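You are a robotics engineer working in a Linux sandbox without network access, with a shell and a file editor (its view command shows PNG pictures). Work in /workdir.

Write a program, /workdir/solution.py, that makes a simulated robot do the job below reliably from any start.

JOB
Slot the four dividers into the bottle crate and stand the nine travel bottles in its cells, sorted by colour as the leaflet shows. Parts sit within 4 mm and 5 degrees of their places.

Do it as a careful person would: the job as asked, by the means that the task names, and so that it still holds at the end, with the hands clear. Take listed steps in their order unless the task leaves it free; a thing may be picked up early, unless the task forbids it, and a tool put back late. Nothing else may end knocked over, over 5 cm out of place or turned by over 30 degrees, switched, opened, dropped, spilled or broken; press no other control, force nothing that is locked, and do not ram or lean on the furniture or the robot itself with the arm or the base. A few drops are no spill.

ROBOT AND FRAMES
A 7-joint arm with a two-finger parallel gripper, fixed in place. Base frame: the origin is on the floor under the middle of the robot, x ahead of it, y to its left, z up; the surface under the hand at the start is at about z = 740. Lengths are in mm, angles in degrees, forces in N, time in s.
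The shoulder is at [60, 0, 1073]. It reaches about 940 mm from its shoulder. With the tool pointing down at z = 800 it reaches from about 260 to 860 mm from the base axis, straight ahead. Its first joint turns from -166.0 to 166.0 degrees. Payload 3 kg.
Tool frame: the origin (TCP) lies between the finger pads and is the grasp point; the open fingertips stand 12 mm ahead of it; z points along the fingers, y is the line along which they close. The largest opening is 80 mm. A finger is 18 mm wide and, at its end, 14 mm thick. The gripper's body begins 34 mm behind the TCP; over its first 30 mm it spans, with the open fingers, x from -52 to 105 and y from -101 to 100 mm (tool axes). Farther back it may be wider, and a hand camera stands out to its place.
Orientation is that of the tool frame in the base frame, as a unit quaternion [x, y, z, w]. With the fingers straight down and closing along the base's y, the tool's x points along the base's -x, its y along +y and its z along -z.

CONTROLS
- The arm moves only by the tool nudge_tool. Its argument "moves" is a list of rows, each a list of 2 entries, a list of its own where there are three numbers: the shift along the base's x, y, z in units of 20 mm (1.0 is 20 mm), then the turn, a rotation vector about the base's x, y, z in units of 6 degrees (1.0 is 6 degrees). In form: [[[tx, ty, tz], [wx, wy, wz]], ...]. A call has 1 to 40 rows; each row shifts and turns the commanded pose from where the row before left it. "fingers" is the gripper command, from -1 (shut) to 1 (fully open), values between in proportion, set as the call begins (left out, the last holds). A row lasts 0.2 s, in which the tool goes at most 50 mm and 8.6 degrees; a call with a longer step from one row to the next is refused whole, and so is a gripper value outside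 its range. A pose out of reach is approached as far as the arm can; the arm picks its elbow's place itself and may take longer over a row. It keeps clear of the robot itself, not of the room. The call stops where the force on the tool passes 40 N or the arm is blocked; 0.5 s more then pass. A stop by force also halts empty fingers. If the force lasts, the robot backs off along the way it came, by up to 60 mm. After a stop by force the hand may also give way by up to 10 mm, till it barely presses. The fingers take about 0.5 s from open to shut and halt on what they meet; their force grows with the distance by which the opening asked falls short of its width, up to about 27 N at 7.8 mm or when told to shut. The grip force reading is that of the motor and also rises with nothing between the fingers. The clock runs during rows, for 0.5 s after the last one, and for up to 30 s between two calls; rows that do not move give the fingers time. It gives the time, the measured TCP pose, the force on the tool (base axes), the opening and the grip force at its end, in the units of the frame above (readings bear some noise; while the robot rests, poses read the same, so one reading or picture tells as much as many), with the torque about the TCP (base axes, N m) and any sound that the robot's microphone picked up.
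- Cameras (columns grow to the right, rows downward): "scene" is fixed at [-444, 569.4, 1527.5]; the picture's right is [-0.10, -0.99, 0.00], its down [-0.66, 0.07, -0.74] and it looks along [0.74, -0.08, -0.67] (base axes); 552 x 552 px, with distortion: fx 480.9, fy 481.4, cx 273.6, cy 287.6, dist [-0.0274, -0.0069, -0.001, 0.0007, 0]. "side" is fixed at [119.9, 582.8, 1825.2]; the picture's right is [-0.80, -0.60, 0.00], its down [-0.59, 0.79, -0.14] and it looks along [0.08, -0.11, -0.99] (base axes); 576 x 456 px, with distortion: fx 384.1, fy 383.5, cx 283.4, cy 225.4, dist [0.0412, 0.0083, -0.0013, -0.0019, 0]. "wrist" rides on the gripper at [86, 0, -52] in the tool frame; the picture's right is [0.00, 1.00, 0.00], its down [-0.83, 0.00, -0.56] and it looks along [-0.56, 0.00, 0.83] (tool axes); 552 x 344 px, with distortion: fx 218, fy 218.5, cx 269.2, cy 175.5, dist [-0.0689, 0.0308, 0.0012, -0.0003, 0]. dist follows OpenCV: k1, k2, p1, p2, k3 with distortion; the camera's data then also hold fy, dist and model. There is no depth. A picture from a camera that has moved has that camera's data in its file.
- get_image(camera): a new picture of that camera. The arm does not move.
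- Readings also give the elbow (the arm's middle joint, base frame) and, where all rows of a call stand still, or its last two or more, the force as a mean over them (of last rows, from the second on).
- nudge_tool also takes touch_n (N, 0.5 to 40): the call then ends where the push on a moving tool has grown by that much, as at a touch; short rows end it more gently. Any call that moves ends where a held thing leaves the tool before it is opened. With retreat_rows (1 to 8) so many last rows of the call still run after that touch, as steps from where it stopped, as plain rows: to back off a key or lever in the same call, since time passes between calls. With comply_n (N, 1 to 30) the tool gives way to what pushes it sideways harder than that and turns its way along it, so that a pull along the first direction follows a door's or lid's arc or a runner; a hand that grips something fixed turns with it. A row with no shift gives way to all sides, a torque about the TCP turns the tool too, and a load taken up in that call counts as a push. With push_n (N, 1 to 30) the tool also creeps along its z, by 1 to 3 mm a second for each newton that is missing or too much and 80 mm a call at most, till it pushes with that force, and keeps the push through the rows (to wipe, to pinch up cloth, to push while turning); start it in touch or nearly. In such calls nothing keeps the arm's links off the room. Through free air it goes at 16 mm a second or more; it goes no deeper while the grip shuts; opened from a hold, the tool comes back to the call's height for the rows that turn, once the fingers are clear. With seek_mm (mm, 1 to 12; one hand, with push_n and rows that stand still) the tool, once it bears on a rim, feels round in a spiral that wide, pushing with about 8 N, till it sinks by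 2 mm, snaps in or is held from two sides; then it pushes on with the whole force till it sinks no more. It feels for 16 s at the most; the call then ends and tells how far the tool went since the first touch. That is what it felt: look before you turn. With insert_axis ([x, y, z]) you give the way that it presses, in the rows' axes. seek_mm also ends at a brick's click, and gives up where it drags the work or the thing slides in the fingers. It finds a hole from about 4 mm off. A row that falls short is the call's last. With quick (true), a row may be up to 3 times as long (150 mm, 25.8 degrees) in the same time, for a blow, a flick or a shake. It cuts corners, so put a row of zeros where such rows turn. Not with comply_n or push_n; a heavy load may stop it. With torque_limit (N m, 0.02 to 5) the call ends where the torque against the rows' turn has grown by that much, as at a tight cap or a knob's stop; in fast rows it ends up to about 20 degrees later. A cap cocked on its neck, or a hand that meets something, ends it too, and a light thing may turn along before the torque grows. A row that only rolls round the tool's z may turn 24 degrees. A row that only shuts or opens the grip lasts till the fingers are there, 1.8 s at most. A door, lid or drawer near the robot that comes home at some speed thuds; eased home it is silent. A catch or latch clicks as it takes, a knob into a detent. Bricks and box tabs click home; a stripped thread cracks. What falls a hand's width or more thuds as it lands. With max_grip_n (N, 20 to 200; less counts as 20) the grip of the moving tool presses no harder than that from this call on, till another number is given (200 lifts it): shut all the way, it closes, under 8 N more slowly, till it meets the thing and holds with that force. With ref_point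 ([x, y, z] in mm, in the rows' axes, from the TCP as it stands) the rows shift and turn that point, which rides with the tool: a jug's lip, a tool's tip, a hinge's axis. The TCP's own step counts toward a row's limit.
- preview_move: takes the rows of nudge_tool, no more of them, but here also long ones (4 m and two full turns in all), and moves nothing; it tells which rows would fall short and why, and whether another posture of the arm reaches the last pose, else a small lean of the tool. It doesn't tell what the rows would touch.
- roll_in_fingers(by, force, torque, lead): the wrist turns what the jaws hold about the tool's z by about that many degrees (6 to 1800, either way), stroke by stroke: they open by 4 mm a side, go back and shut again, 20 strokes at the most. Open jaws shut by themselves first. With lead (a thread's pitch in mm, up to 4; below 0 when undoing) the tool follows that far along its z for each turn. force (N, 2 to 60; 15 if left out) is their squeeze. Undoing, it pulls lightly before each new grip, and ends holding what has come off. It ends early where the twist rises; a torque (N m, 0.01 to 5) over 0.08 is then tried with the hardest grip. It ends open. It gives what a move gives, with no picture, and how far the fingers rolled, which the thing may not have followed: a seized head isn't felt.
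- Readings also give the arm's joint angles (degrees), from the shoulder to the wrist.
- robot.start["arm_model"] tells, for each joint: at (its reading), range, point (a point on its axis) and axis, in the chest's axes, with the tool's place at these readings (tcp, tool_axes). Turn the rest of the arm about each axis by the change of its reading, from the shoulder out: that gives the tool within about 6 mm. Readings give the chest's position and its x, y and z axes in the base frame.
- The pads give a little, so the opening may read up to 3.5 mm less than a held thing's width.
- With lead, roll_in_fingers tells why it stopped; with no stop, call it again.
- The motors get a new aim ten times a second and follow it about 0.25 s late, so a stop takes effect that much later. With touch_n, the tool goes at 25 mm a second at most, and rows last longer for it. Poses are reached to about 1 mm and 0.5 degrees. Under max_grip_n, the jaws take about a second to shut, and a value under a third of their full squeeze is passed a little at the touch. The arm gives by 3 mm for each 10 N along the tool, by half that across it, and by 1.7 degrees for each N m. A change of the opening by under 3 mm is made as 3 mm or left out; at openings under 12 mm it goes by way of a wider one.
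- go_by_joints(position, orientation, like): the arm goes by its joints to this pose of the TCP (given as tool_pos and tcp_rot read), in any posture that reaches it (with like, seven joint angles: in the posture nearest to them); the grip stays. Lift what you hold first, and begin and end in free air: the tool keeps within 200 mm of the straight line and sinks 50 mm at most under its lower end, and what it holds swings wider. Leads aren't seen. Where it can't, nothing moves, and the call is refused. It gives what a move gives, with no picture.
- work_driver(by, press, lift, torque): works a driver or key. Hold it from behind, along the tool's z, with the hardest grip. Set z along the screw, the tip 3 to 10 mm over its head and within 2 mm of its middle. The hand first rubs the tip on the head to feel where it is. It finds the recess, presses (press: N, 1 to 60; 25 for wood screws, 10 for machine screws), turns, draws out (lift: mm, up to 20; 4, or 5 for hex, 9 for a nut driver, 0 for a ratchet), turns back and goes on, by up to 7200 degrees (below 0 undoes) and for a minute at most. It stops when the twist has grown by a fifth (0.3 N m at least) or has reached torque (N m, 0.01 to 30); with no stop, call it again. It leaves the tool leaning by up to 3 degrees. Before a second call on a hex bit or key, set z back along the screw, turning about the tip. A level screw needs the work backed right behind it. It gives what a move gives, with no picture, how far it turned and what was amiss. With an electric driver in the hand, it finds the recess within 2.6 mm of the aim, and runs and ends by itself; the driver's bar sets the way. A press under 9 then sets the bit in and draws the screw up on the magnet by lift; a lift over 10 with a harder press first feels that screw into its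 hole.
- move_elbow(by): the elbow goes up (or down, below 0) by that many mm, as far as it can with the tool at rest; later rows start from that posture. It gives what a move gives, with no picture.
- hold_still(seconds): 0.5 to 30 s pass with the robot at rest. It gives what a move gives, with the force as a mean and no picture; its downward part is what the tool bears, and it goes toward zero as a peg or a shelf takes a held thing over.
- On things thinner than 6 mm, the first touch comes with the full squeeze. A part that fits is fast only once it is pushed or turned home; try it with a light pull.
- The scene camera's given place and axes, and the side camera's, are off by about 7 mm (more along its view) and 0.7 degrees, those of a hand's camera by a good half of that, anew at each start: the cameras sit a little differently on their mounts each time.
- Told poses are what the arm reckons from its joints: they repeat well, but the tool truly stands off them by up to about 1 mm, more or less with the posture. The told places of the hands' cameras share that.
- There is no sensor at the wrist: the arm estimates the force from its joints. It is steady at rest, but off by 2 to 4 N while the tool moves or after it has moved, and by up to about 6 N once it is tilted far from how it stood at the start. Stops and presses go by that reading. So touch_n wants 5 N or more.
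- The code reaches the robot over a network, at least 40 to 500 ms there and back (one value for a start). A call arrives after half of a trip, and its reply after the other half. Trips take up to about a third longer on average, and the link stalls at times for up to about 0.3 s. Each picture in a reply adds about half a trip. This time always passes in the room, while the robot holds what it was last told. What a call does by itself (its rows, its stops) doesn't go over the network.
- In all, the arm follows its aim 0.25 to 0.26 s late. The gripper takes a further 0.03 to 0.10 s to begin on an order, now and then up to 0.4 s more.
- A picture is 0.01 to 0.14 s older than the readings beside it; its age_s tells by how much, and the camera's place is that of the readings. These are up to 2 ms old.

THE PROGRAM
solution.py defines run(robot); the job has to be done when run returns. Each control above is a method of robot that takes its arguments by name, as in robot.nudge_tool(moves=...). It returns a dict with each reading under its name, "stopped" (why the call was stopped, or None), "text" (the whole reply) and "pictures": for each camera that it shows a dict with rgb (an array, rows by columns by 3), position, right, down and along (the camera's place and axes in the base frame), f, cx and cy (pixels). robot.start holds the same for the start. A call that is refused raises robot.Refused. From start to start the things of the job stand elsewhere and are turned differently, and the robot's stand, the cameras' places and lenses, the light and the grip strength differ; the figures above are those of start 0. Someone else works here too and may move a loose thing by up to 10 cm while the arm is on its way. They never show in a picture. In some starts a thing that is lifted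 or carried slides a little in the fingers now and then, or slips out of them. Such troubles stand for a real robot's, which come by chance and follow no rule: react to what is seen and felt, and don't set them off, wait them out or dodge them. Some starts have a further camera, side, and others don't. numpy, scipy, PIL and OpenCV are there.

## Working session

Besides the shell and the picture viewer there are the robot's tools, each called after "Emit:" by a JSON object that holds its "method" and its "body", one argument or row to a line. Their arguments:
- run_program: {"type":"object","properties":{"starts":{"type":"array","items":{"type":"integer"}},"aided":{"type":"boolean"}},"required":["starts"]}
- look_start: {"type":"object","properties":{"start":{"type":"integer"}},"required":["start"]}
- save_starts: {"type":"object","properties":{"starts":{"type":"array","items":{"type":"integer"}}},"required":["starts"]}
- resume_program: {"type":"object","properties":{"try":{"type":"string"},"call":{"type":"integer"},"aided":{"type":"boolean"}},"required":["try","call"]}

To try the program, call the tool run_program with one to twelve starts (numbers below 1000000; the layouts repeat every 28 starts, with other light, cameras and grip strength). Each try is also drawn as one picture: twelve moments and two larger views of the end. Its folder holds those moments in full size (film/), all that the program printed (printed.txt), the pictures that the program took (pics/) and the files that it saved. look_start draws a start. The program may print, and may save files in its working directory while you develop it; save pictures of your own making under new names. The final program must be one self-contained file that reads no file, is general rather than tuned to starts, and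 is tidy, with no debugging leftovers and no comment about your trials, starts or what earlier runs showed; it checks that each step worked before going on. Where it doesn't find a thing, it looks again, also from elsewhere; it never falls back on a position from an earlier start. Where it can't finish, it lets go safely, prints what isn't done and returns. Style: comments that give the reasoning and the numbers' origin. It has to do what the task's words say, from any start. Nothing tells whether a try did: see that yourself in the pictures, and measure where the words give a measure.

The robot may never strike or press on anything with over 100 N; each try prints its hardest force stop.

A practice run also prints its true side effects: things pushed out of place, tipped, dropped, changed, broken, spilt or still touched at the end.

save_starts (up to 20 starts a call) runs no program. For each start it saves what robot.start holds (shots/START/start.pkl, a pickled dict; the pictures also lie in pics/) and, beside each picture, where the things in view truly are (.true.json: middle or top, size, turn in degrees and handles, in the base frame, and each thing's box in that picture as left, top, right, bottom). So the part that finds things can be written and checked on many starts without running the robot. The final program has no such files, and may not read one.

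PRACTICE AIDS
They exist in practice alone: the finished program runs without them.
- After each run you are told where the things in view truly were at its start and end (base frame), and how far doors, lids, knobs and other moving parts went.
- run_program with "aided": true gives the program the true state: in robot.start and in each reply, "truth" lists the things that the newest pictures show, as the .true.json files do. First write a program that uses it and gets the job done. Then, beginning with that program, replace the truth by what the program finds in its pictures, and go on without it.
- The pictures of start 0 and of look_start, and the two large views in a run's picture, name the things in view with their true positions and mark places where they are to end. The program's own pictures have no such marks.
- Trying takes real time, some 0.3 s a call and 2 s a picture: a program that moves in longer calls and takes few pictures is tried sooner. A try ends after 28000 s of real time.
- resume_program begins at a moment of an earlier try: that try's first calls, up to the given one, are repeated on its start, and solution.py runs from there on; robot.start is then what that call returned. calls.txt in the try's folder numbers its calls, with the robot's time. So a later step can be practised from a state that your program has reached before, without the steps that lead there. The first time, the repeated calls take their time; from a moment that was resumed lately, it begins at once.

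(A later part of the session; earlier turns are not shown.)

```bash
cd /workdir && ls && wc -l src/* && cat src/00_head.py src/10_geom.py src/20_shapes.py
```

```text
build.py
data
pics
runs
shots
solution.py
src
start0
tmp
   29 src/00_head.py
   88 src/10_geom.py
  245 src/20_shapes.py
  138 src/30_view.py
   98 src/35_fit.py
  239 src/40_find.py
  837 total
"""Slot the four dividers into the bottle crate and stand the nine bottles in its cells.

The program keeps a 3-D model of everything on the table and fits it to pictures of the
wrist camera. It looks again before every grip and after every step, and takes its next
step from what it has seen, so that moved, slipped and fallen things are dealt with in the
same way as those that lie about at the start.

Lengths are in mm, angles in degrees, forces in N. A pose is a 4 x 4 matrix in the base frame.
"""
import itertools

import cv2
import numpy as np
from scipy import ndimage
from scipy.spatial import ConvexHull
from scipy.spatial.transform import Rotation

# The leaflet: long dividers, short dividers, then one colour of bottle after the other,
# each in its column, from left to right as seen from the crate's labelled side.
DIVIDERS = ("long", "short")
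COLOURS = ("pink", "teal", "orange")

NOMINAL_TABLE = 740.0   # from the robot's description; measured anew on the crate


class Trouble(Exception):
    """A step did not go as planned; the program looks again and plans anew."""


# ---------------------------------------------------------------------------- poses

X, Y, Z = np.eye(3)


def pose(position=(0, 0, 0), rotation=None):
    result = np.eye(4)
    result[:3, 3] = position
    if rotation is not None:
        result[:3, :3] = rotation
    return result


def shift(x=0.0, y=0.0, z=0.0):
    return pose((x, y, z))


def turn(axis, angle):
    return pose(rotation=Rotation.from_rotvec(np.radians(angle) * np.asarray(axis, float)).as_matrix())


def upright(x, y, z, yaw):
    return shift(x, y, z) @ turn(Z, yaw)


def inverse(frame):
    return pose(-frame[:3, 3] @ frame[:3, :3], frame[:3, :3].T)


def apply(frame, points):
    return np.asarray(points, float) @ frame[:3, :3].T + frame[:3, 3]


def rotation_vector(frame):
    return Rotation.from_matrix(frame[:3, :3]).as_rotvec(degrees=True)


def step_pose(step):
    """The pose for six numbers: a shift and a rotation vector."""
    return pose(step[:3], Rotation.from_rotvec(step[3:], degrees=True).as_matrix())


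def step_between(start, end):
    """Shift and rotation vector from one pose to another, in the base's axes."""
    return np.r_[end[:3, 3] - start[:3, 3], rotation_vector(end @ inverse(start))]


def stepped(start, step):
    """The pose that is reached by such a step."""
    return shift(*(start[:3, 3] + step[:3])) @ step_pose(np.r_[0, 0, 0, step[3:]]) @ pose(rotation=start[:3, :3])


def gap_between(start, end):
    """Distance and angle between two poses."""
    step = step_between(start, end)
    return np.linalg.norm(step[:3]), np.linalg.norm(step[3:])


def heading(vector):
    return np.degrees(np.arctan2(vector[1], vector[0]))


def wrap(angle, period=360.0):
    return (angle + period / 2) % period - period / 2


def tilt_of(frame):
    """Angle between a frame's z and the vertical."""
    return np.degrees(np.arccos(np.clip(frame[2, 2], -1, 1)))


def unit(vectors):
    return vectors / np.maximum(np.linalg.norm(vectors, axis=-1, keepdims=True), 1e-9)


def lattice(*axes):
    """All combinations of the given values, one in each row."""
    return np.stack(np.meshgrid(*axes, indexing="ij"), -1).reshape(-1, len(axes)).astype(float)


def pointing_down(position, yaw, lean=0.0):
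    """A tool pose with the fingers down and the camera looking toward the heading `yaw`.

    At a lean of 34 the camera looks straight down; at 0 the fingers do.
    """
    return upright(*position, yaw) @ turn(Y, 180 + lean)


# ---------------------------------------------------------------------------- shapes

class Convex:
    """A convex solid, given by its corners."""

    def __init__(self, corners):
        self.corners = np.asarray(corners, float)
        planes = np.unique(ConvexHull(self.corners).equations.round(5), axis=0)
        self.normals, self.offsets = planes[:, :3], planes[:, 3]
        self.centre = self.corners.mean(0)
        self.radius = np.linalg.norm(self.corners - self.centre, axis=1).max()

    def distance(self, points):
        """Below 0 inside; outside never more than the true distance."""
        return (points @ self.normals.T + self.offsets).max(-1)

    def hides(self, eye, points, margin):
        """Whether the solid, grown by `margin`, lies between the eye and each point."""
        start = self.normals @ eye + self.offsets - margin
        rate = (points - eye) @ self.normals.T
        crossing = -start / np.where(np.abs(rate) < 1e-9, 1e-9, rate)
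        enter = np.where(rate < 0, crossing, 0).max(-1)
        leave = np.where(rate >= 0, crossing, 1).min(-1)
        return enter < leave

    def surface(self, spacing):
        """Points on all edges and faces, at most `spacing` apart."""
        points = []
        for a, b, c in self.corners[ConvexHull(self.corners).simplices]:
            n = int(max(np.linalg.norm(b - a), np.linalg.norm(c - a), np.linalg.norm(c - b)) / spacing) + 1
            weights = lattice(range(n + 1), range(n + 1)) / n
            points.append(a + weights[weights.sum(1) < 1.001] @ np.array([b - a, c - a]))
        points = np.vstack([self.corners] + points)
        return points[np.unique((points / (0.7 * spacing)).round(), axis=0, return_index=True)[1]]


def box(xs, ys, zs):
    return Convex(lattice(xs, ys, zs))


def both(half):
    return (-half, half)


def outline_of(corners, eye, spacing):
    """Points along a convex solid's outline as seen from the eye, and their directions.

    The directions run so that the solid lies on their right in a picture.
    """
    along = unit(corners.mean(0) - eye)
    right = unit(np.cross(along, [0.31, 0.57, 0.76]))
    seen = (corners - eye) @ np.c_[right, np.cross(along, right), along]
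    flat = (seen[:, :2] / np.maximum(seen[:, 2:], 1.0)).astype(np.float32)
    ring = corners[cv2.convexHull(1000 * flat, returnPoints=False).ravel()]
    return along_line(np.vstack([ring, ring[:1]]), spacing)


def along_line(line, spacing):
    """Evenly spaced points on a polyline, and its direction at each."""
    line = np.asarray(line, float)
    pieces = np.diff(line, axis=0)
    ends = np.r_[0, np.cumsum(np.linalg.norm(pieces, axis=1))]
    count = max(1, round(ends[-1] / spacing))
    at = (np.arange(count) + 0.5) * ends[-1] / count
    piece = np.clip(np.searchsorted(ends, at) - 1, 0, len(pieces) - 1)
    directions = unit(pieces[piece])
    return line[piece] + (at - ends[piece])[:, None] * directions, directions


class Thing:
    """Something in the room: convex parts in a frame of its own, and that frame's pose.

    `edges` gives what a camera at `eye` (in the thing's frame) should see of it, as a list of
    (points, directions, colour class on the right of the direction or None).
    """

    parts = ()
    colour = None

    def __init__(self, frame):
        self.frame = frame

    @property
    def position(self):
        return self.frame[:3, 3]

    def distance(self, points):
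        local = apply(inverse(self.frame), points)
        return np.min([part.distance(local) for part in self.parts], axis=0)

    def hides(self, eye, points, margin=0.0):
        back = inverse(self.frame)
        eye, points = apply(back, eye), apply(back, points)
        hidden = np.zeros(len(points), bool)
        rays = unit(points - eye)
        for part in self.parts:
            near = np.linalg.norm(np.cross(rays, part.centre - eye), axis=1) < part.radius + 2 * abs(margin)
            if near.any():
                hidden[near] |= part.hides(eye, points[near], margin)
        return hidden

    def edges(self, eye, spacing):
        return [(*outline_of(self.parts[0].corners, eye, spacing), self.colour)]


class Board(Thing):
    """A parts board; its frame lies in the middle of its underside."""

    HALF, HEIGHT = 128.0, 8.0
    parts = (box(both(HALF), both(HALF), (0, HEIGHT)),)
    colour = "board"


class Leaflet(Thing):
    """The leaflet's stand; its frame lies in the middle of the sheet's foot, y to the back."""

    HALF, RUN, HEIGHT, DEPTH = 210.0, 150.0, 265.0, 193.0
    SHEET = np.array([(-HALF, 0, 0), (HALF, 0, 0), (HALF, RUN, HEIGHT), (-HALF, RUN, HEIGHT)])
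    parts = (Convex(np.vstack([SHEET, [(-HALF, DEPTH, 0), (HALF, DEPTH, 0)]])),)
    colour = "neutral"

    def edges(self, eye, spacing):
        return [(*outline_of(self.SHEET, eye, 2 * spacing), self.colour)]


class Crate(Thing):
    """The crate; its frame lies in the middle of its underside, with the label toward -y.

    All sizes were measured in pictures. The grooves lie half a pitch to either side of the
    middle, and the cells a whole pitch apart.
    """

    HALF_X, HALF_Y, HEIGHT, WALL, FLOOR = 100.8, 69.3, 54.0, 10.8, 9.0
    PITCH_X, PITCH_Y, GROOVE_WIDTH = 61.0, 40.0, 4.4
    OUTSIDE = box(both(HALF_X), both(HALF_Y), (0, HEIGHT))
    parts = (box((HALF_X - WALL, HALF_X), both(HALF_Y), (0, HEIGHT)),
             box((-HALF_X, WALL - HALF_X), both(HALF_Y), (0, HEIGHT)),
             box(both(HALF_X), (HALF_Y - WALL, HALF_Y), (0, HEIGHT)),
             box(both(HALF_X), (-HALF_Y, WALL - HALF_Y), (0, HEIGHT)),
             box(both(HALF_X), both(HALF_Y), (0, FLOOR)))
    colour = "wood"

    def edges(self, eye, spacing):
        points, directions = outline_of(self.OUTSIDE.corners, eye, spacing)
        # Contact shadows blur the foot, so only the rim and the upright corners count.
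        result = [(points[points[:, 2] > 8], directions[points[:, 2] > 8], self.colour)]
        walls = ((0, self.HALF_X, self.HALF_Y, self.PITCH_Y), (90, self.HALF_Y, self.HALF_X, self.PITCH_X))
        for (angle, out, side, pitch), back in itertools.product(walls, (0, 180)):
            wall = shift(z=self.HEIGHT) @ turn(Z, angle + back)
            face, end = out - self.WALL, side - self.WALL - 2
            near, far = (pitch - self.GROOVE_WIDTH) / 2, (pitch + self.GROOVE_WIDTH) / 2
            lines = [[(face, a, 0), (face, b, 0)] for a, b in ((-end, -far - 2), (2 - near, near - 2), (far + 2, end))]
            if apply(inverse(wall), eye)[0] > out + 15:
                lines.append([(out, 2 - side, 0), (out, side - 2, 0)])
            result += [(*along_line(apply(wall, line), spacing), None) for line in lines]
        return result

    def slot(self, kind, side):
        """Where a divider belongs; side is -1 or 1."""
        if kind == "long":
            return self.frame @ shift(0, side * self.PITCH_Y / 2, self.FLOOR + Divider.HEIGHT)
        return self.frame @ upright(side * self.PITCH_X / 2, 0, self.FLOOR + Divider.HEIGHT, 90)

    def cell(self, colour, row):
        """Where a bottle belongs; row is -1, 0 or 1."""
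        column = COLOURS.index(colour) - 1
        return self.frame @ shift(column * self.PITCH_X, row * self.PITCH_Y, self.FLOOR + Bottle.HALF)


class Divider(Thing):
    """A divider; its frame lies in the middle of its upper edge, x along it and z up."""

    HEIGHT, THICKNESS, CHAMFER = 70.0, 3.0, 2.0
    LENGTHS = {"long": 188.0, "short": 125.0}
    colour = "neutral"

    def __init__(self, frame, kind):
        super().__init__(frame)
        self.kind, self.half = kind, self.LENGTHS[kind] / 2
        ends = lattice(both(self.half), both(self.THICKNESS / 2), (self.CHAMFER - self.HEIGHT, -self.CHAMFER))
        rims = lattice(both(self.half - self.CHAMFER), both(self.THICKNESS / 2), (-self.HEIGHT, 0))
        self.parts = (Convex(np.vstack([ends, rims])),)


def oblong(scale, z, count=32):
    """A ring round a bottle: a superellipse of 52 x 30 mm, shrunk by `scale`."""
    angle = np.arange(count) * 2 * np.pi / count
    x, y = np.cos(angle), np.sin(angle)
    size = scale / (np.abs(x) ** 2.7 + np.abs(y) ** 2.7) ** (1 / 2.7)
    return np.c_[26 * x * size, 15 * y * size, np.full(count, z)]


class Bottle(Thing):
    """A bottle; its frame lies in its middle, x along its width and z toward the cap."""

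    HALF, WIDTH, THICKNESS, SHOULDER = 66.5, 52.0, 30.0, 42.7
    PROFILE = ((0.83, -HALF), (0.975, 4 - HALF), (0.975, SHOULDER), (0.945, 58.5), (0.87, 66.2))   # as seen
    SKIN = np.vstack([oblong(*ring) for ring in PROFILE])
    parts = (Convex(np.vstack([oblong(*ring, 16) for ring in ((1, -HALF), (1, HALF - 10), (0.9, HALF))])),)

    def __init__(self, frame, colour):
        super().__init__(frame)
        self.colour = colour

    @property
    def stands(self):
        return tilt_of(self.frame) < 8

    def edges(self, eye, spacing):
        points, directions = outline_of(self.SKIN, eye, spacing)
        body, cap = points[:, 2] < self.SHOULDER - 2, points[:, 2] > self.SHOULDER + 2
        result = [(points[body], directions[body], self.colour), (points[cap], directions[cap], "neutral")]
        for ring, colour in ((self.PROFILE[2], self.colour), (self.PROFILE[-1], None)):
            ring = oblong(*ring)
            points, directions = along_line(np.vstack([ring, ring[:1]]), 0.7 * spacing)
            facing = np.sum(np.cross(directions, Z) * unit(eye - points), axis=1) > 0.2
            if colour or eye[2] > self.HALF + 15:
                result.append((points[facing], directions[facing], colour))
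        return result


class Hand(Thing):
    """The gripper in the tool frame, as described and as measured in side views."""

    BODY = (box(both(21), both(101), (-112, -34)),       # housing
            box((-53, -21), both(22), (-84, -44)),       # the box on its back
            box((74, 108), both(16), (-82, -42)),        # camera
            Convex(lattice(both(6), both(6), both(6)).tolist() + np.array([[30, 0, -92]] * 4 + [[80, 0, -70]] * 4)),
            box(both(45), both(45), (-260, -100)),       # wrist
            box(both(45), (-90, -45), (-152, -108)))     # its handle

    def __init__(self, frame, opening):
        super().__init__(frame)
        self.opening = opening
        self.fingers = ()
        for side in (-1, 1):
            mirror = np.array([1, side, 1])
            inner = opening / 2
            tip = lattice(both(9), (inner, inner + 14), (-7, 12))
            root = np.vstack([lattice(both(9), (inner + 7, inner + 15), [-7]),
                              lattice(both(10.5), (inner + 12, inner + 27), (-34, -22))])
            self.fingers += (Convex(tip * mirror), Convex(root * mirror))
        self.parts = self.fingers + self.BODY
```

```bash
cd /workdir && cat src/30_view.py src/35_fit.py
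```

```text
# ---------------------------------------------------------------------------- pictures

CLASSES = COLOURS + ("table", "board", "wood", "neutral")


def ramp(values, zero, one):
    return np.clip((values - zero) / (one - zero), 0, 1)


class View:
    """One picture: its camera, its colour classes and, for the wrist camera, the hand in it."""

    def __init__(self, picture, lens=None, hand=None):
        self.told = pose(picture["position"], np.c_[picture["right"], picture["down"], picture["along"]])
        self.lens, self.hand = lens, hand
        self.focal = np.array([picture["f"], picture.get("fy", picture["f"])])
        self.middle = np.array([picture["cx"], picture["cy"]])
        self.distortion = np.asarray(picture.get("dist", np.zeros(5)), float)
        rgb = picture["rgb"].astype(np.float32)
        self.size = np.array(rgb.shape[1::-1])
        self.rgb = cv2.GaussianBlur(rgb, (0, 0), 0.7)
        self.classes = self.classify(np.log(cv2.GaussianBlur(rgb, (0, 0), 1.0) + 4))
        self.masked = None

    def classify(self, logs):
        """For each colour class a map from 0 to 1.

        Ratios of red and blue to green hardly change in a shadow. They are taken relative to
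        the green table top, which cancels the colour cast. The bounds lie midway between
        the clusters that the things form in that plane.
        """
        red, blue = logs[..., 0] - logs[..., 1], logs[..., 2] - logs[..., 1]
        greenish = (red < -0.04) & (red > -0.3) & (blue < 0) & (blue > -0.33) & (logs[..., 1] > 4.3)
        if self.lens and self.lens.table_colour:
            reference = self.lens.table_colour
        elif greenish.any():
            reference = tuple(np.median(plane[greenish]) for plane in (red, blue))
        else:
            reference = (-0.15, -0.15)
        if self.lens and greenish.mean() > 0.1:
            self.lens.table_colour = reference
        red, blue = red - reference[0], blue - reference[1]
        lit = ramp(logs.max(-1), 3.0, 3.5)
        warm = ramp(red, 0.31, 0.38) * ramp(blue + 0.25 * red, 0.08, -0.02)
        pale = ramp(red, 0.06, 0.12) * ramp(red, 0.38, 0.31)
        tint = red - blue
        return {"table": ramp(red, -0.14, -0.08) * ramp(red, 0.12, 0.06) * ramp(blue, 0.14, 0.08) * lit,
                "teal": ramp(red, -0.10, -0.20) * lit,
                "pink": ramp(red, 0.36, 0.48) * ramp(blue + 0.25 * red, 0.02, 0.12) * lit,
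                "orange": warm * ramp(tint, 0.75, 0.95) * lit,
                "wood": warm,
                "board": pale * ramp(tint, 0.27, 0.35) * ramp(blue + 1.5 * red, 0.03, 0.13) * lit,
                "neutral": pale * ramp(tint, 0.35, 0.27) * lit}

    @property
    def frame(self):
        return self.told @ self.lens.correction if self.lens else self.told

    @property
    def eye(self):
        return self.frame[:3, 3]

    def project(self, points):
        """Pixels for points of the base frame, and whether each lies in the picture."""
        seen = apply(inverse(self.frame), points)
        flat = seen[..., :2] / np.maximum(seen[..., 2:], 1e-3)
        limit = 1.3 * np.linalg.norm(self.size / 2 / self.focal)
        ahead = np.linalg.norm(flat, axis=-1) < limit
        x, y = np.moveaxis(np.clip(flat, -limit, limit), -1, 0)
        k1, k2, p1, p2, k3 = self.distortion
        r2 = x * x + y * y
        radial = 1 + r2 * (k1 + r2 * (k2 + r2 * k3))
        bent = np.stack([x * radial + 2 * p1 * x * y + p2 * (r2 + 2 * x * x),
                         y * radial + p1 * (r2 + 2 * y * y) + 2 * p2 * x * y], -1)
        pixels = bent * self.focal + self.middle
        return pixels, ahead & np.all((pixels > 2) & (pixels < self.size - 3), axis=-1)

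    def sees(self, points, things=(), margin=1.5):
        """Pixels for the points, and whether each is in the picture with nothing before it."""
        pixels, visible = self.project(points)
        eye = self.eye
        for thing in things:
            visible[visible] = ~thing.hides(eye, points[visible], margin)
        if self.hand:
            visible[visible] = ~self.hand.hides(eye, points[visible], 2.0)
        return pixels, visible

    def covered_by(self, thing, parts):
        """The pixels that some convex parts of a thing cover."""
        mask = np.zeros(self.size[::-1], np.uint8)
        for part in parts:
            pixels, _ = self.project(apply(thing.frame, part.corners))
            cv2.fillConvexPoly(mask, cv2.convexHull(pixels.round().astype(np.int32)), 1)
        return mask

    def read(self, points, names):
        """Colour classes where distant points appear, and whether they do appear, clear of the hand."""
        if self.masked is None:
            self.masked = np.zeros(self.size[::-1], bool)
            if self.hand:
                self.masked = cv2.dilate(self.covered_by(self.hand, self.hand.fingers), np.ones((13, 13))) > 0
                self.masked[-20:] = True    # the housing
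        pixels, inside = self.project(points)
        column, row = np.moveaxis(np.clip(pixels + 0.5, 0, self.size - 1).astype(int), -1, 0)
        return np.array([self.classes[name][row, column] for name in names]), inside & ~self.masked[row, column]

    def find_edges(self, pixels, normals, reach, colour):
        """How far along its normal each edge lies from its pixel, and how clear it is (0 to 1).

        `colour`, if given, is the class expected behind the edge and not in front of it.
        """
        offsets = np.arange(-reach - 2, reach + 2.1, 0.5)
        line = (pixels[:, None] + offsets[:, None] * normals[:, None]).astype(np.float32)
        sideways = (normals[:, None, ::-1] * [1.2, -1.2]).astype(np.float32)
        profile = sum(cv2.remap(self.rgb, line + k * sideways, None, cv2.INTER_CUBIC, borderMode=cv2.BORDER_REPLICATE)
                      for k in (-1, 0, 1)) / 3
        slope = np.linalg.norm(np.gradient(profile, 0.5, axis=1), axis=-1)
        clarity = slope / (profile.mean(-1) + 30)
        clarity = (clarity / (clarity + 0.06))[:, 4:-4]
        if colour:
            share = cv2.remap(self.classes[colour], line, None, cv2.INTER_LINEAR)
            clarity *= 0.35 + 0.65 * share[:, :-8] * (1 - share[:, 8:])
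        before, here, after = slope[:, 3:-5], slope[:, 4:-4], slope[:, 5:-3]
        clarity *= (here >= before) & (here > after) & (here > 2.5)
        best = np.argmax(clarity * np.exp(-0.5 * (offsets[4:-4] / reach) ** 2), axis=1)
        pick = np.arange(len(best)), best
        vertex = 0.25 * (before - after)[pick] / np.minimum((before - 2 * here + after)[pick], -1e-6)
        return offsets[4:-4][best] + np.clip(vertex, -0.25, 0.25), clarity[pick]


class Lens:
    """What is learnt about the wrist camera: its true place on its mount, and its colour cast."""

    def __init__(self):
        self.correction = np.eye(4)
        self.table_colour = None


# ---------------------------------------------------------------------------- fitting shapes to edges

# How far a fit may move a thing, as standard deviations along and about the thing's own axes.
FREE = (30, 30, 30, 20, 20, 20)
SLIDING = (30, 30, 0.01, 0.001, 0.001, 20)
IN_RACK = (30, 30, 0.5, 3, 0.1, 20)     # a divider may lean by some 3 degrees between its rails


def match_edges(thing, view, others, reach):
    """Pair the thing's visible edges with those in the picture, up to `reach` pixels away.

    Gives the points (base frame), how many pixels each moves across its edge for a mm along
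    the base's axes, the pixels it is off, and the edges' clarity.
    """
    eye = view.eye
    spacing = np.clip(np.linalg.norm(thing.position - eye) / 50, 2.5, 8)
    groups = thing.edges(apply(inverse(thing.frame), eye), spacing)
    if reach > 5:   # from afar, edges with no colour to tell them by are too easily mixed up
        groups = [group for group in groups if group[2]]
    points = apply(thing.frame, np.vstack([group[0] for group in groups]))
    directions = np.vstack([group[1] for group in groups]) @ thing.frame[:3, :3].T
    colours = np.concatenate([np.full(len(group[0]), group[2] or "") for group in groups])
    # Points are drawn toward the eye a little, so that what touches the thing does not hide it.
    lifted = points + 3 * unit(eye - points)
    pixels, visible = view.sees(lifted, [other for other in others if other is not thing], 1.0)
    visible[visible] = ~thing.hides(eye, lifted[visible], -0.7)
    points, directions, pixels, colours = points[visible], directions[visible], pixels[visible], colours[visible]
    rates = (view.project(points[:, None] + 0.1 * np.eye(3))[0] - pixels[:, None]) / 0.1
    normals = unit(np.einsum("ni,nij->nj", directions, rates))[:, ::-1] * [1, -1]
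    off, clarity = np.zeros(len(points)), np.zeros(len(points))
    for colour in set(colours):
        same = colours == colour
        off[same], clarity[same] = view.find_edges(pixels[same], normals[same], reach, colour)
    return points, np.einsum("nij,nj->ni", rates, normals), off, clarity


def influence(frame, points, rates):
    """How the pixels follow a small shift and turn along a frame's own axes."""
    lever = np.radians(np.cross(points - frame[:3, 3], rates))
    return np.c_[rates @ frame[:3, :3], lever @ frame[:3, :3]]


def edge_weights(off, clarity, reach):
    """Wrong pairings are many, so their pull falls off fast beyond a third of the reach."""
    return clarity / (1 + (off / max(0.5, reach / 3)) ** 2) ** 2


def fit(thing, views, others=(), freedom=FREE, reaches=(8, 5, 3, 2, 2), expected=None):
    """Move the thing till its edges lie on those in the views; gives the share that then do.

    It is held to the pose `expected` (else the one it has) as loosely as `freedom` says.
    """
    expected = thing.frame if expected is None else expected
    stiffness = np.diag(1 / np.square(freedom))
    share = 0.0
    for reach in reaches:
        matches = [match_edges(thing, view, others, reach) for view in views]
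        points, rates, off, clarity = (np.concatenate(column) for column in zip(*matches))
        if len(points) < 8:
            return 0.0
        rows = influence(thing.frame, points, rates)
        strayed = inverse(expected) @ thing.frame
        strayed = np.r_[strayed[:3, 3], rotation_vector(strayed)]
        step = np.zeros(6)
        for _ in range(4):
            weighted = rows.T * edge_weights(off - rows @ step, clarity, reach)
            step = np.linalg.solve(weighted @ rows + stiffness, weighted @ off - stiffness @ strayed)
        thing.frame = thing.frame @ step_pose(step)
        share = np.mean((np.abs(off - rows @ step) < 1.0) & (clarity > 0.1))
    return share


def calibrate(lens, crate, views, others):
    """Find the wrist camera's true place from views of the crate with the tool turned about.

    The unknowns are the camera's place on its mount (told to about 4 mm and 0.4 degrees), the
    crate's place on the level table, and a small error of the arm for each view.
    """
    spread = np.r_[[4] * 3, [0.5] * 3, 30, 30, 10, 0.001, 0.001, 20, ([0.3] * 3 + [0.03] * 3) * len(views)]
    for reach in (14, 10, 6, 4, 3, 2, 2):
        blocks, offs, clarities = [], [], []
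        for index, view in enumerate(views):
            points, rates, off, clarity = match_edges(crate, view, others, reach)
            block = np.zeros((len(points), len(spread)))
            block[:, :6] = block[:, 12 + 6 * index:18 + 6 * index] = -influence(view.frame, points, rates)
            block[:, 6:12] = influence(crate.frame, points, rates)
            blocks.append(block), offs.append(off), clarities.append(clarity)
        rows, off, clarity = np.vstack(blocks), np.concatenate(offs), np.concatenate(clarities)
        strayed = np.r_[lens.correction[:3, 3], rotation_vector(lens.correction), np.zeros(len(spread) - 6)]
        step = np.zeros(len(spread))
        for _ in range(4):
            weighted = rows.T * 4 * edge_weights(off - rows @ step, clarity, reach)
            step = np.linalg.solve(weighted @ rows + np.diag(spread ** -2), weighted @ off - strayed / spread ** 2)
        lens.correction = lens.correction @ step_pose(step[:6])
        crate.frame = crate.frame @ step_pose(step[6:12])
    return np.mean((np.abs(off - rows @ step) < 1.0) & (clarity > 0.1))
```

```bash
cd /workdir && cat src/40_find.py; cat tmp/dev.py tmp/t5.py tmp/t2.py tmp/truth.py build.py
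```

```text
# ---------------------------------------------------------------------------- finding things

def poll(views, points, names, screens=()):
    """For each colour class, the share of the views that show it where each point appears.

    A view has no say on a point that one of the `screens` hides from it. Points that few
    views see come out low in all classes.
    """
    total, count = np.zeros((len(names), len(points)), np.float32), np.zeros(len(points), np.float32)
    for view in views:
        classes, visible = view.read(points, names)
        for screen in screens:
            visible[visible] = ~screen.hides(view.eye, points[visible], -0.5)
        total += classes * visible
        count += visible
    return dict(zip(names, total / np.maximum(count + 0.3, 1.3)))


class Plan:
    """A map of the table top and what is above it, on a square grid."""

    def __init__(self, low, high, cell):
        self.low, self.cell = np.asarray(low, float), cell
        self.xs, self.ys = (np.arange(a, b, cell) for a, b in zip(low, high))

    def poll(self, views, heights, names, screens=()):
        """Shares of colour classes, indexed by x, y and, for several heights, height."""
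        shape = (len(self.xs), len(self.ys)) + np.shape(heights)
        shares = poll(views, lattice(self.xs, self.ys, np.atleast_1d(heights)), names, screens)
        return {name: share.reshape(shape) for name, share in shares.items()}

    def match(self, layers, reach, yaws, count=1, apart=50.0):
        """The best places for a pattern, as (score, x, y, yaw).

        Each layer is a map and a function of the pattern's own x and y that tells where that
        map counts; the score is the sum of the maps' means over those regions.
        """
        span = np.arange(-int(reach / self.cell), int(reach / self.cell) + 1) * self.cell
        dx, dy = np.meshgrid(span, span, indexing="ij")
        scores = []
        for yaw in np.radians(yaws):
            x, y = dx * np.cos(yaw) + dy * np.sin(yaw), dy * np.cos(yaw) - dx * np.sin(yaw)
            kernels = [region(x, y).astype(np.float32) for _, region in layers]
            scores.append(sum(cv2.filter2D(layer, -1, kernel / kernel.sum(), borderType=cv2.BORDER_CONSTANT)
                              for (layer, _), kernel in zip(layers, kernels)))
        best, which = np.max(scores, axis=0), np.argmax(scores, axis=0)
        places = []
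        for _ in range(count):
            i, j = np.unravel_index(best.argmax(), best.shape)
            places.append((best[i, j], self.xs[i], self.ys[j], yaws[which[i, j]]))
            best[np.hypot(self.xs[:, None] - self.xs[i], self.ys - self.ys[j]) < apart] = -np.inf
        return places


def band(half_x, half_y, inner, outer):
    """The region between two distances from a rectangle's outline, counted outward."""
    def region(x, y):
        distance = np.maximum(np.abs(x) - half_x, np.abs(y) - half_y)
        return (distance > inner) & (distance <= outer)
    return region


def find_crate(views, plan, table):
    """The crate: a wooden rim with no wood round it. Its labelled side is not told yet."""
    wood = plan.poll(views, table + Crate.HEIGHT, ["wood"])["wood"]
    size = Crate.HALF_X, Crate.HALF_Y
    (score, x, y, yaw), = plan.match([(wood, band(*size, -12, 0)), (-wood, band(*size, 6, 26))],
                                     160, np.arange(0, 180, 4))
    return Crate(upright(x, y, table, yaw)) if score > 0.2 else None


def face_label(crate, views, others):
    """Turn the crate's frame to its label; tells whether the label could be seen.

    The label has a bar for each column in the colour of its bottles, as the leaflet sorts them.
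    """
    bars = lattice([-1, 0, 1], np.arange(-18, 19, 6), np.arange(26, 44, 2))
    points = np.c_[bars[:, 0] * Crate.PITCH_X + bars[:, 1], np.full(len(bars), -Crate.HALF_Y), bars[:, 2]]
    scores = []
    for frame in (crate.frame, crate.frame @ turn(Z, 180)):
        facing = [view for view in views if unit(apply(inverse(frame), view.eye) + Crate.HALF_Y * Y)[1] < -0.15]
        shares = poll(facing, apply(frame, points), COLOURS[:2], others)
        scores.append(shares["pink"][bars[:, 0] == -1].mean() + shares["teal"][bars[:, 0] == 0].mean())
    if scores[1] > scores[0]:
        crate.frame = crate.frame @ turn(Z, 180)
    return max(scores) > 0.05 + 2 * min(scores)


def find_boards(views, plan, table):
    shares = plan.poll(views, table + Board.HEIGHT, ["board", "table"])
    contrast = shares["board"] - shares["table"]
    size = Board.HALF, Board.HALF
    places = plan.match([(contrast, band(*size, -40, 0)), (-contrast, band(*size, 0, 20))],
                        215, np.arange(0, 90, 3), count=2, apart=2 * Board.HALF)
    return [Board(upright(x, y, table, yaw)) for score, x, y, yaw in places if score > 0.6]


def find_leaflet(views, plan, table):
    """The leaflet: the foot of a pale sheet, with bare table before it and at its two ends."""
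    shares = plan.poll(views, table, ["neutral", "table"])
    contrast = shares["neutral"] - shares["table"]
    half = Leaflet.HALF
    layers = [(contrast, lambda x, y: (np.abs(x) < half) & (y > 0) & (y < 25)),
              (-contrast, lambda x, y: (np.abs(x) < half) & (y < 0) & (y > -25)),
              (contrast / 2, lambda x, y: (np.abs(np.abs(x) - half + 15) < 15) & (y > 0) & (y < 25)),
              (-contrast / 2, lambda x, y: (np.abs(np.abs(x) - half - 15) < 15) & (y > 0) & (y < 25))]
    (score, x, y, yaw), = plan.match(layers, half + 35, np.arange(0, 360, 3))
    return Leaflet(upright(x, y, table, yaw)) if score > 1.2 else None


def divider_evidence(divider, views, others):
    """How well the views show pale grey on the divider's upper part, from 0 to 1."""
    points = lattice(np.linspace(8 - divider.half, divider.half - 8, 14), [0], (-3, -12, -24))
    screens = [other for other in others if other is not divider]
    return poll(views, apply(divider.frame, points), ["neutral"], screens)["neutral"].mean()


def find_dividers(views, plan, table, kind, count, others):
    """Dividers that stand in their racks: thin grey lines at the height of their upper edges."""
    top = table + Board.HEIGHT + Divider.HEIGHT
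    grey = plan.poll(views, top - 4, ["neutral"])["neutral"]
    half = Divider.LENGTHS[kind] / 2
    layers = [(grey, band(half, 0, -9, plan.cell * 0.6)),
              (-0.6 * grey, band(half, 0, 7, 16)),
              (-0.4 * grey, lambda x, y: (np.abs(np.abs(x) - half - 17) < 13) & (np.abs(y) < 3))]
    found = []
    for _, x, y, yaw in plan.match(layers, half + 32, np.arange(0, 180, 2), count=count + 4, apart=30):
        divider = Divider(upright(x, y, top, yaw), kind)
        share = fit(divider, views, others, IN_RACK, (6, 4, 3, 2))
        found.append((share * divider_evidence(divider, views, others), divider))
    chosen = []
    for quality, divider in sorted(found, key=lambda entry: -entry[0]):
        middle = apply(divider.frame, lattice((-30, 0, 30), [0], [-20]))
        if quality > 0.3 and all(other.distance(middle).min() > 10 for other in chosen + list(others)):
            chosen.append(divider)
    return chosen[:count]


# Points just inside a bottle's body and cap, at which a guess of its pose is tested.
BODY_POINTS = np.vstack([oblong(0.75, z, 8) for z in np.linspace(-60, 36, 6)])
CAP_POINTS = np.vstack([oblong(0.75, z, 8) for z in (50, 62)])


def bottle_evidence(shares, colour):
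    """What speaks for a bottle's body, and for its cap, being at each polled point.

    Seeing the table or a board there speaks against it; seeing another bottle tells nothing.
    Orange bottles bear a large white label, and a teal side at a glancing angle looks like table.
    """
    ground = shares["table"] + shares["board"] + np.maximum(shares["wood"] - shares["orange"], 0)
    body = shares[colour] - 1.5 * ground
    if colour == "orange":
        body = body + np.minimum(0.7 * shares["neutral"], 3 * shares[colour])
    if colour == "teal":
        body = body + 0.7 * shares["table"]
    return body, shares["neutral"] - 1.5 * ground - 0.5 * shares[colour]


def bottle_quality(bottle, views, screens):
    shares = poll(views, apply(bottle.frame, np.vstack([BODY_POINTS, CAP_POINTS])), CLASSES, screens)
    body, cap = bottle_evidence(shares, bottle.colour)
    return 0.7 * body[:len(BODY_POINTS)].mean() + 0.3 * cap[len(BODY_POINTS):].mean()


def resting_attitudes():
    """The ways a bottle can rest on level ground at height 0: standing, leaning and lying."""
    frames = [turn(Z, yaw) for yaw in range(0, 180, 15)]
    frames += [turn(Z, yaw) @ turn(Y, tilt) @ turn(Z, roll)
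               for yaw in range(0, 360, 12) for tilt in (25, 45, 65, 90) for roll in (0, 90)]
    return [shift(z=-apply(frame, Bottle.SKIN)[:, 2].min()) @ frame for frame in frames]


def guess_bottle(views, spot, colour, table, screens, taken):
    """The likeliest poses, a few, of a bottle that has part of its body over the spot."""
    plan, heights = Plan(spot - 120, spot + 121, 5.0), table + np.arange(2.5, 160, 5.0)
    shares = plan.poll(views, heights, CLASSES, screens)
    volumes = bottle_evidence(shares, colour)
    points = lattice(plan.xs, plan.ys, heights)
    for thing in taken:
        for volume in volumes:
            volume[thing.distance(points).reshape(volume.shape) < 0] = -1
    places = lattice(np.arange(-45, 46, 5), np.arange(-45, 46, 5), (0, 8)) + [*spot, table]
    guesses = []
    for attitude in resting_attitudes():
        score = 0
        for volume, probes, weight in zip(volumes, (BODY_POINTS, CAP_POINTS), (0.7, 0.3)):
            cells = ((places[:, None] + apply(attitude, probes) - points[0]) / 5.0).round().astype(int)
            score = score + weight * volume[tuple(np.moveaxis(cells, -1, 0))].mean(1)
        guesses.append((score.max(), shift(*places[score.argmax()]) @ attitude))
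    guesses.sort(key=lambda guess: -guess[0])
    chosen = []
    for score, frame in guesses:
        unlike = all(frame[:3, 2] @ other[:3, 2] < 0.9 or abs(frame[:3, 0] @ other[:3, 0]) < 0.7 for other in chosen)
        if score > max(0.0, guesses[0][0] - 0.15) and unlike and len(chosen) < 4:
            chosen.append(frame)
    return chosen


def find_bottles(views, plan, table, wanted, solids, known):
    """Bottles in any pose; `wanted` tells how many of each colour, beside the `known` ones.

    Places where all views agree on a colour are tried in turn, the clearest first.
    """
    heights = table + np.arange(15.0, 110, 15)
    shares = plan.poll(views, heights, CLASSES, solids)
    heat = {colour: ndimage.gaussian_filter(np.clip(bottle_evidence(shares, colour)[0], 0, None), 1.2).max(2)
            for colour in COLOURS}
    columns = lattice(plan.xs, plan.ys)

    def forget(colour, points):
        near = np.linalg.norm(columns[:, None] - points[:, :2], axis=-1).min(1) < 22
        heat[colour][near.reshape(heat[colour].shape)] = 0

    for bottle in known:
        forget(bottle.colour, apply(bottle.frame, BODY_POINTS))
    found = []
    for colour in COLOURS:
        candidates = []
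        for _ in range(wanted[colour] and wanted[colour] + 5):
            if heat[colour].max() < 0.06 or sum(quality > 0.3 for quality, _ in candidates) >= wanted[colour]:
                break
            spot = columns[heat[colour].argmax()]
            forget(colour, spot[None])
            others = solids + known + found + [bottle for quality, bottle in candidates if quality > 0.3]
            tried = []
            for frame in guess_bottle(views, spot, colour, table, solids, others):
                bottle = Bottle(frame, colour)
                share = fit(bottle, views, others, (10, 10, 10, 8, 8, 15), (5, 4, 3, 2))
                tried.append((share * bottle_quality(bottle, views, others), bottle))
            if tried:
                quality, bottle = max(tried, key=lambda entry: entry[0])
                middle = apply(bottle.frame, lattice([0], [0], (-40, 0, 40)))
                if quality > 0.12 and all(other.distance(middle).min() > 0 for other in others):
                    candidates.append((quality, bottle))
                    forget(colour, apply(bottle.frame, BODY_POINTS))
        found += [bottle for _, bottle in sorted(candidates, key=lambda entry: -entry[0])[:wanted[colour]]]
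    return found


import sys,pickle,glob,time,json
sys.path.insert(0,'/workdir/tmp')
from sol import *
np.set_printoptions(precision=2,suppress=True,linewidth=170)
from mont import mont
def load(f):
    log=pickle.load(open(f,'rb')); lens=Lens(); views=[]; T={}
    for r in log:
        if 'wrist' not in r['pictures']: continue
        q=r['reading']; tool=pose(q['tool_pos'],Rotation.from_quat(q['tcp_rot']).as_matrix())
        h=Hand(tool,q['finger_gap']); h.parts=h.fingers+h.BODY[:1]
        v=View(r['pictures']['wrist'],lens,h); v.raw=r['pictures']['wrist']['rgb']; views.append(v)
        for t in r.get('truth',[]): T[(t['name'],tuple(t['centre']))]=t
    return lens,views,list(T.values())
def draw(v,things,scale=2,reach=None):
    im=cv2.resize(v.raw[:,:,::-1],None,fx=scale,fy=scale,interpolation=cv2.INTER_CUBIC)
    for t in things:
        pts,rates,off,cl=match_edges(t,v,things,reach or 2)
        for p,o,c in zip(v.project(pts)[0],off,cl):
            cv2.circle(im,tuple(int(round(x*8)) for x in (p+.5)*scale-.5),8,(0,255,0) if abs(o)<1 and c>.1 else (0,0,255),-1,cv2.LINE_AA,3)
    return im
PAL={'table':(0,120,0),'teal':(255,255,0),'pink':(255,0,255),'orange':(0,140,255),'wood':(0,40,100),'board':(100,160,160),'neutral':(255,255,255)}
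def classim(v):
    return np.clip(sum(v.classes[k][...,None]*np.array(c) for k,c in PAL.items()),0,255).astype(np.uint8)
from dev import *
def terr(thing,T,key):
    c=thing.position-(35*Z if isinstance(thing,Divider) else 0)
    best=min([t for t in T if key in t['name']],key=lambda t:np.linalg.norm(np.array(t['centre'])-c))
    return best,np.array(c-best['centre'])
for s in map(int,sys.argv[1:]):
    lens,V,T=load(f'data/s{s}.pkl'); t0=time.time()
    g=lattice(np.arange(-1000,1000,20),np.arange(-1000,1000,20),[740]); g=g[np.hypot(g[:,0],g[:,1])<1000]
    g=g[poll(V,g,['table'])['table']>.5]; lo,hi=g.min(0)[:2]-40,g.max(0)[:2]+40
    crate=find_crate(V[:-5],Plan(lo,hi,4),740)
    fit(crate,V[:-5],(),(30,30,10,.001,.001,20)); q=calibrate(lens,crate,V[-5:],())
    table=crate.position[2]; ok=face_label(crate,V,()); b,e=terr(crate,T,'crate')
    print(s,'crate',round(q,2),ok,e[:2],round(wrap(heading(crate.frame[:3,0])-b['yaw']),1),end=' ')
    boards=find_boards(V,Plan(lo,hi,6),table); lf=find_leaflet(V,Plan(lo,hi,6),table)
    print('boards',[round(fit(b,V,[crate],SLIDING),2) for b in boards],[terr(b,T,'board')[1][:2].round(0) for b in boards],'leaf',lf and round(fit(lf,V,[crate],SLIDING),2),round(time.time()-t0,1))
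    solids=[crate]+([lf] if lf else [])
    D=[]
    for k in DIVIDERS:
        for b in boards:
          n=2-sum(d.kind==k for d in D)
          if n: D+=find_dividers(V,Plan(b.position[:2]-220,b.position[:2]+220,3),table,k,n,solids+D)
    print('   div',[(d.kind[0],np.linalg.norm(terr(d,T,d.kind)[1][:2]).round(1).item(),round(float(wrap(heading(d.frame[:3,0])-terr(d,T,d.kind)[0]['yaw'],180)),1)) for d in D],round(time.time()-t0,1))
    B=find_bottles(V,Plan(lo,hi,10),table,dict.fromkeys(COLOURS,3),solids,[])
    out=[]
    for b in B:
        sh=fit(b,V,solids+B,FREE,(3,2,2)); t,e=terr(b,T,b.colour)
        out.append('%s%d e%.0f t%.0f/%d y%.0f q%.2f/%.2f'%(b.colour[0],0,np.linalg.norm(e),tilt_of(b.frame),t['tilt'],wrap(heading(b.frame[:3,0])-t['yaw'],180) if t['tilt']<5 else 0,sh,bottle_quality(b,V,solids+[x for x in B if x is not b])))
    print('   ',len(B),' | '.join(out),round(time.time()-t0,1),flush=True)
from dev import *
def things_of(T):
    out=[]
    for t in T:
        c=np.array(t['centre'])
        if 'bottle' in t['name'] and 'travel' in t['name'] and t['tilt']<3: out.append(Bottle(upright(*c[:2],c[2]+.5,t['yaw']),t['name'].split()[0]))
        if 'divider' in t['name']: out.append(Divider(upright(*c[:2],818,t['yaw']),t['name'].split()[0]))
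    return out
if __name__=='__main__':
  for s in (0,1,2,3,6,7,8,9,11,15,19,25):
    lens,V,T=load(f'data/s{s}.pkl'); c=[t for t in T if 'crate' in t['name']][0]
    crate=Crate(upright(*c['centre'][:2],740,c['yaw'])); O=things_of(T)
    t=time.time(); q=calibrate(lens,crate,V[-5:],O); t=time.time()-t
    a=np.r_[lens.correction[:3,3],rotation_vector(lens.correction)]
    e=np.r_[crate.position-[*c['centre'][:2],740],wrap(heading(crate.frame[:3,0])-c['yaw'])]
    offs=np.concatenate([match_edges(crate,v,O,2)[2] for v in V[-5:]])
    mount=inverse(V[-1].hand.frame)@V[-1].frame
    print(s,round(q,2),a,e,'mad',np.median(abs(offs)).round(2),mount[:3,3],round(t,1))
    if s==7: mont([draw(v,[crate]+O,2) for v in V[-4:]],2,.85,'tmp/a.png')
import json,glob,numpy as np
def truth(i):
    T={}
    for f in glob.glob(f'shots/{i}/pics/*.true.json'):
        for t in json.load(open(f))['things']:
            T[(t['name'],tuple(t.get('centre',t.get('top',[0]))))]=t
    return list(T.values())
if __name__=='__main__':
  names=set()
  for i in range(28):
    T=truth(i)
    names|={(t['name'],tuple(t['size'])) for t in T}
    print(i,len(T),[(t['name'][:4],[int(x) for x in t['centre']],int(t['yaw']),t['tilt']) for t in T if ('bottle' in t['name'] and t['tilt']>5) or ('bottle' not in t['name'] and 'divider' not in t['name'])])
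  print(names)
import glob,sys
s=''.join(open(f).read() for f in sorted(glob.glob('/workdir/src/*.py')))
s=s.rstrip()+'\n'
open('/workdir/tmp/sol.py','w').write(s)
if len(sys.argv)>1:
    if sys.argv[1]=='dev': s+=open('/workdir/tmp/devtail.py').read()
    open('/workdir/solution.py','w').write(s)
print(s.count('\n'),'lines')
```

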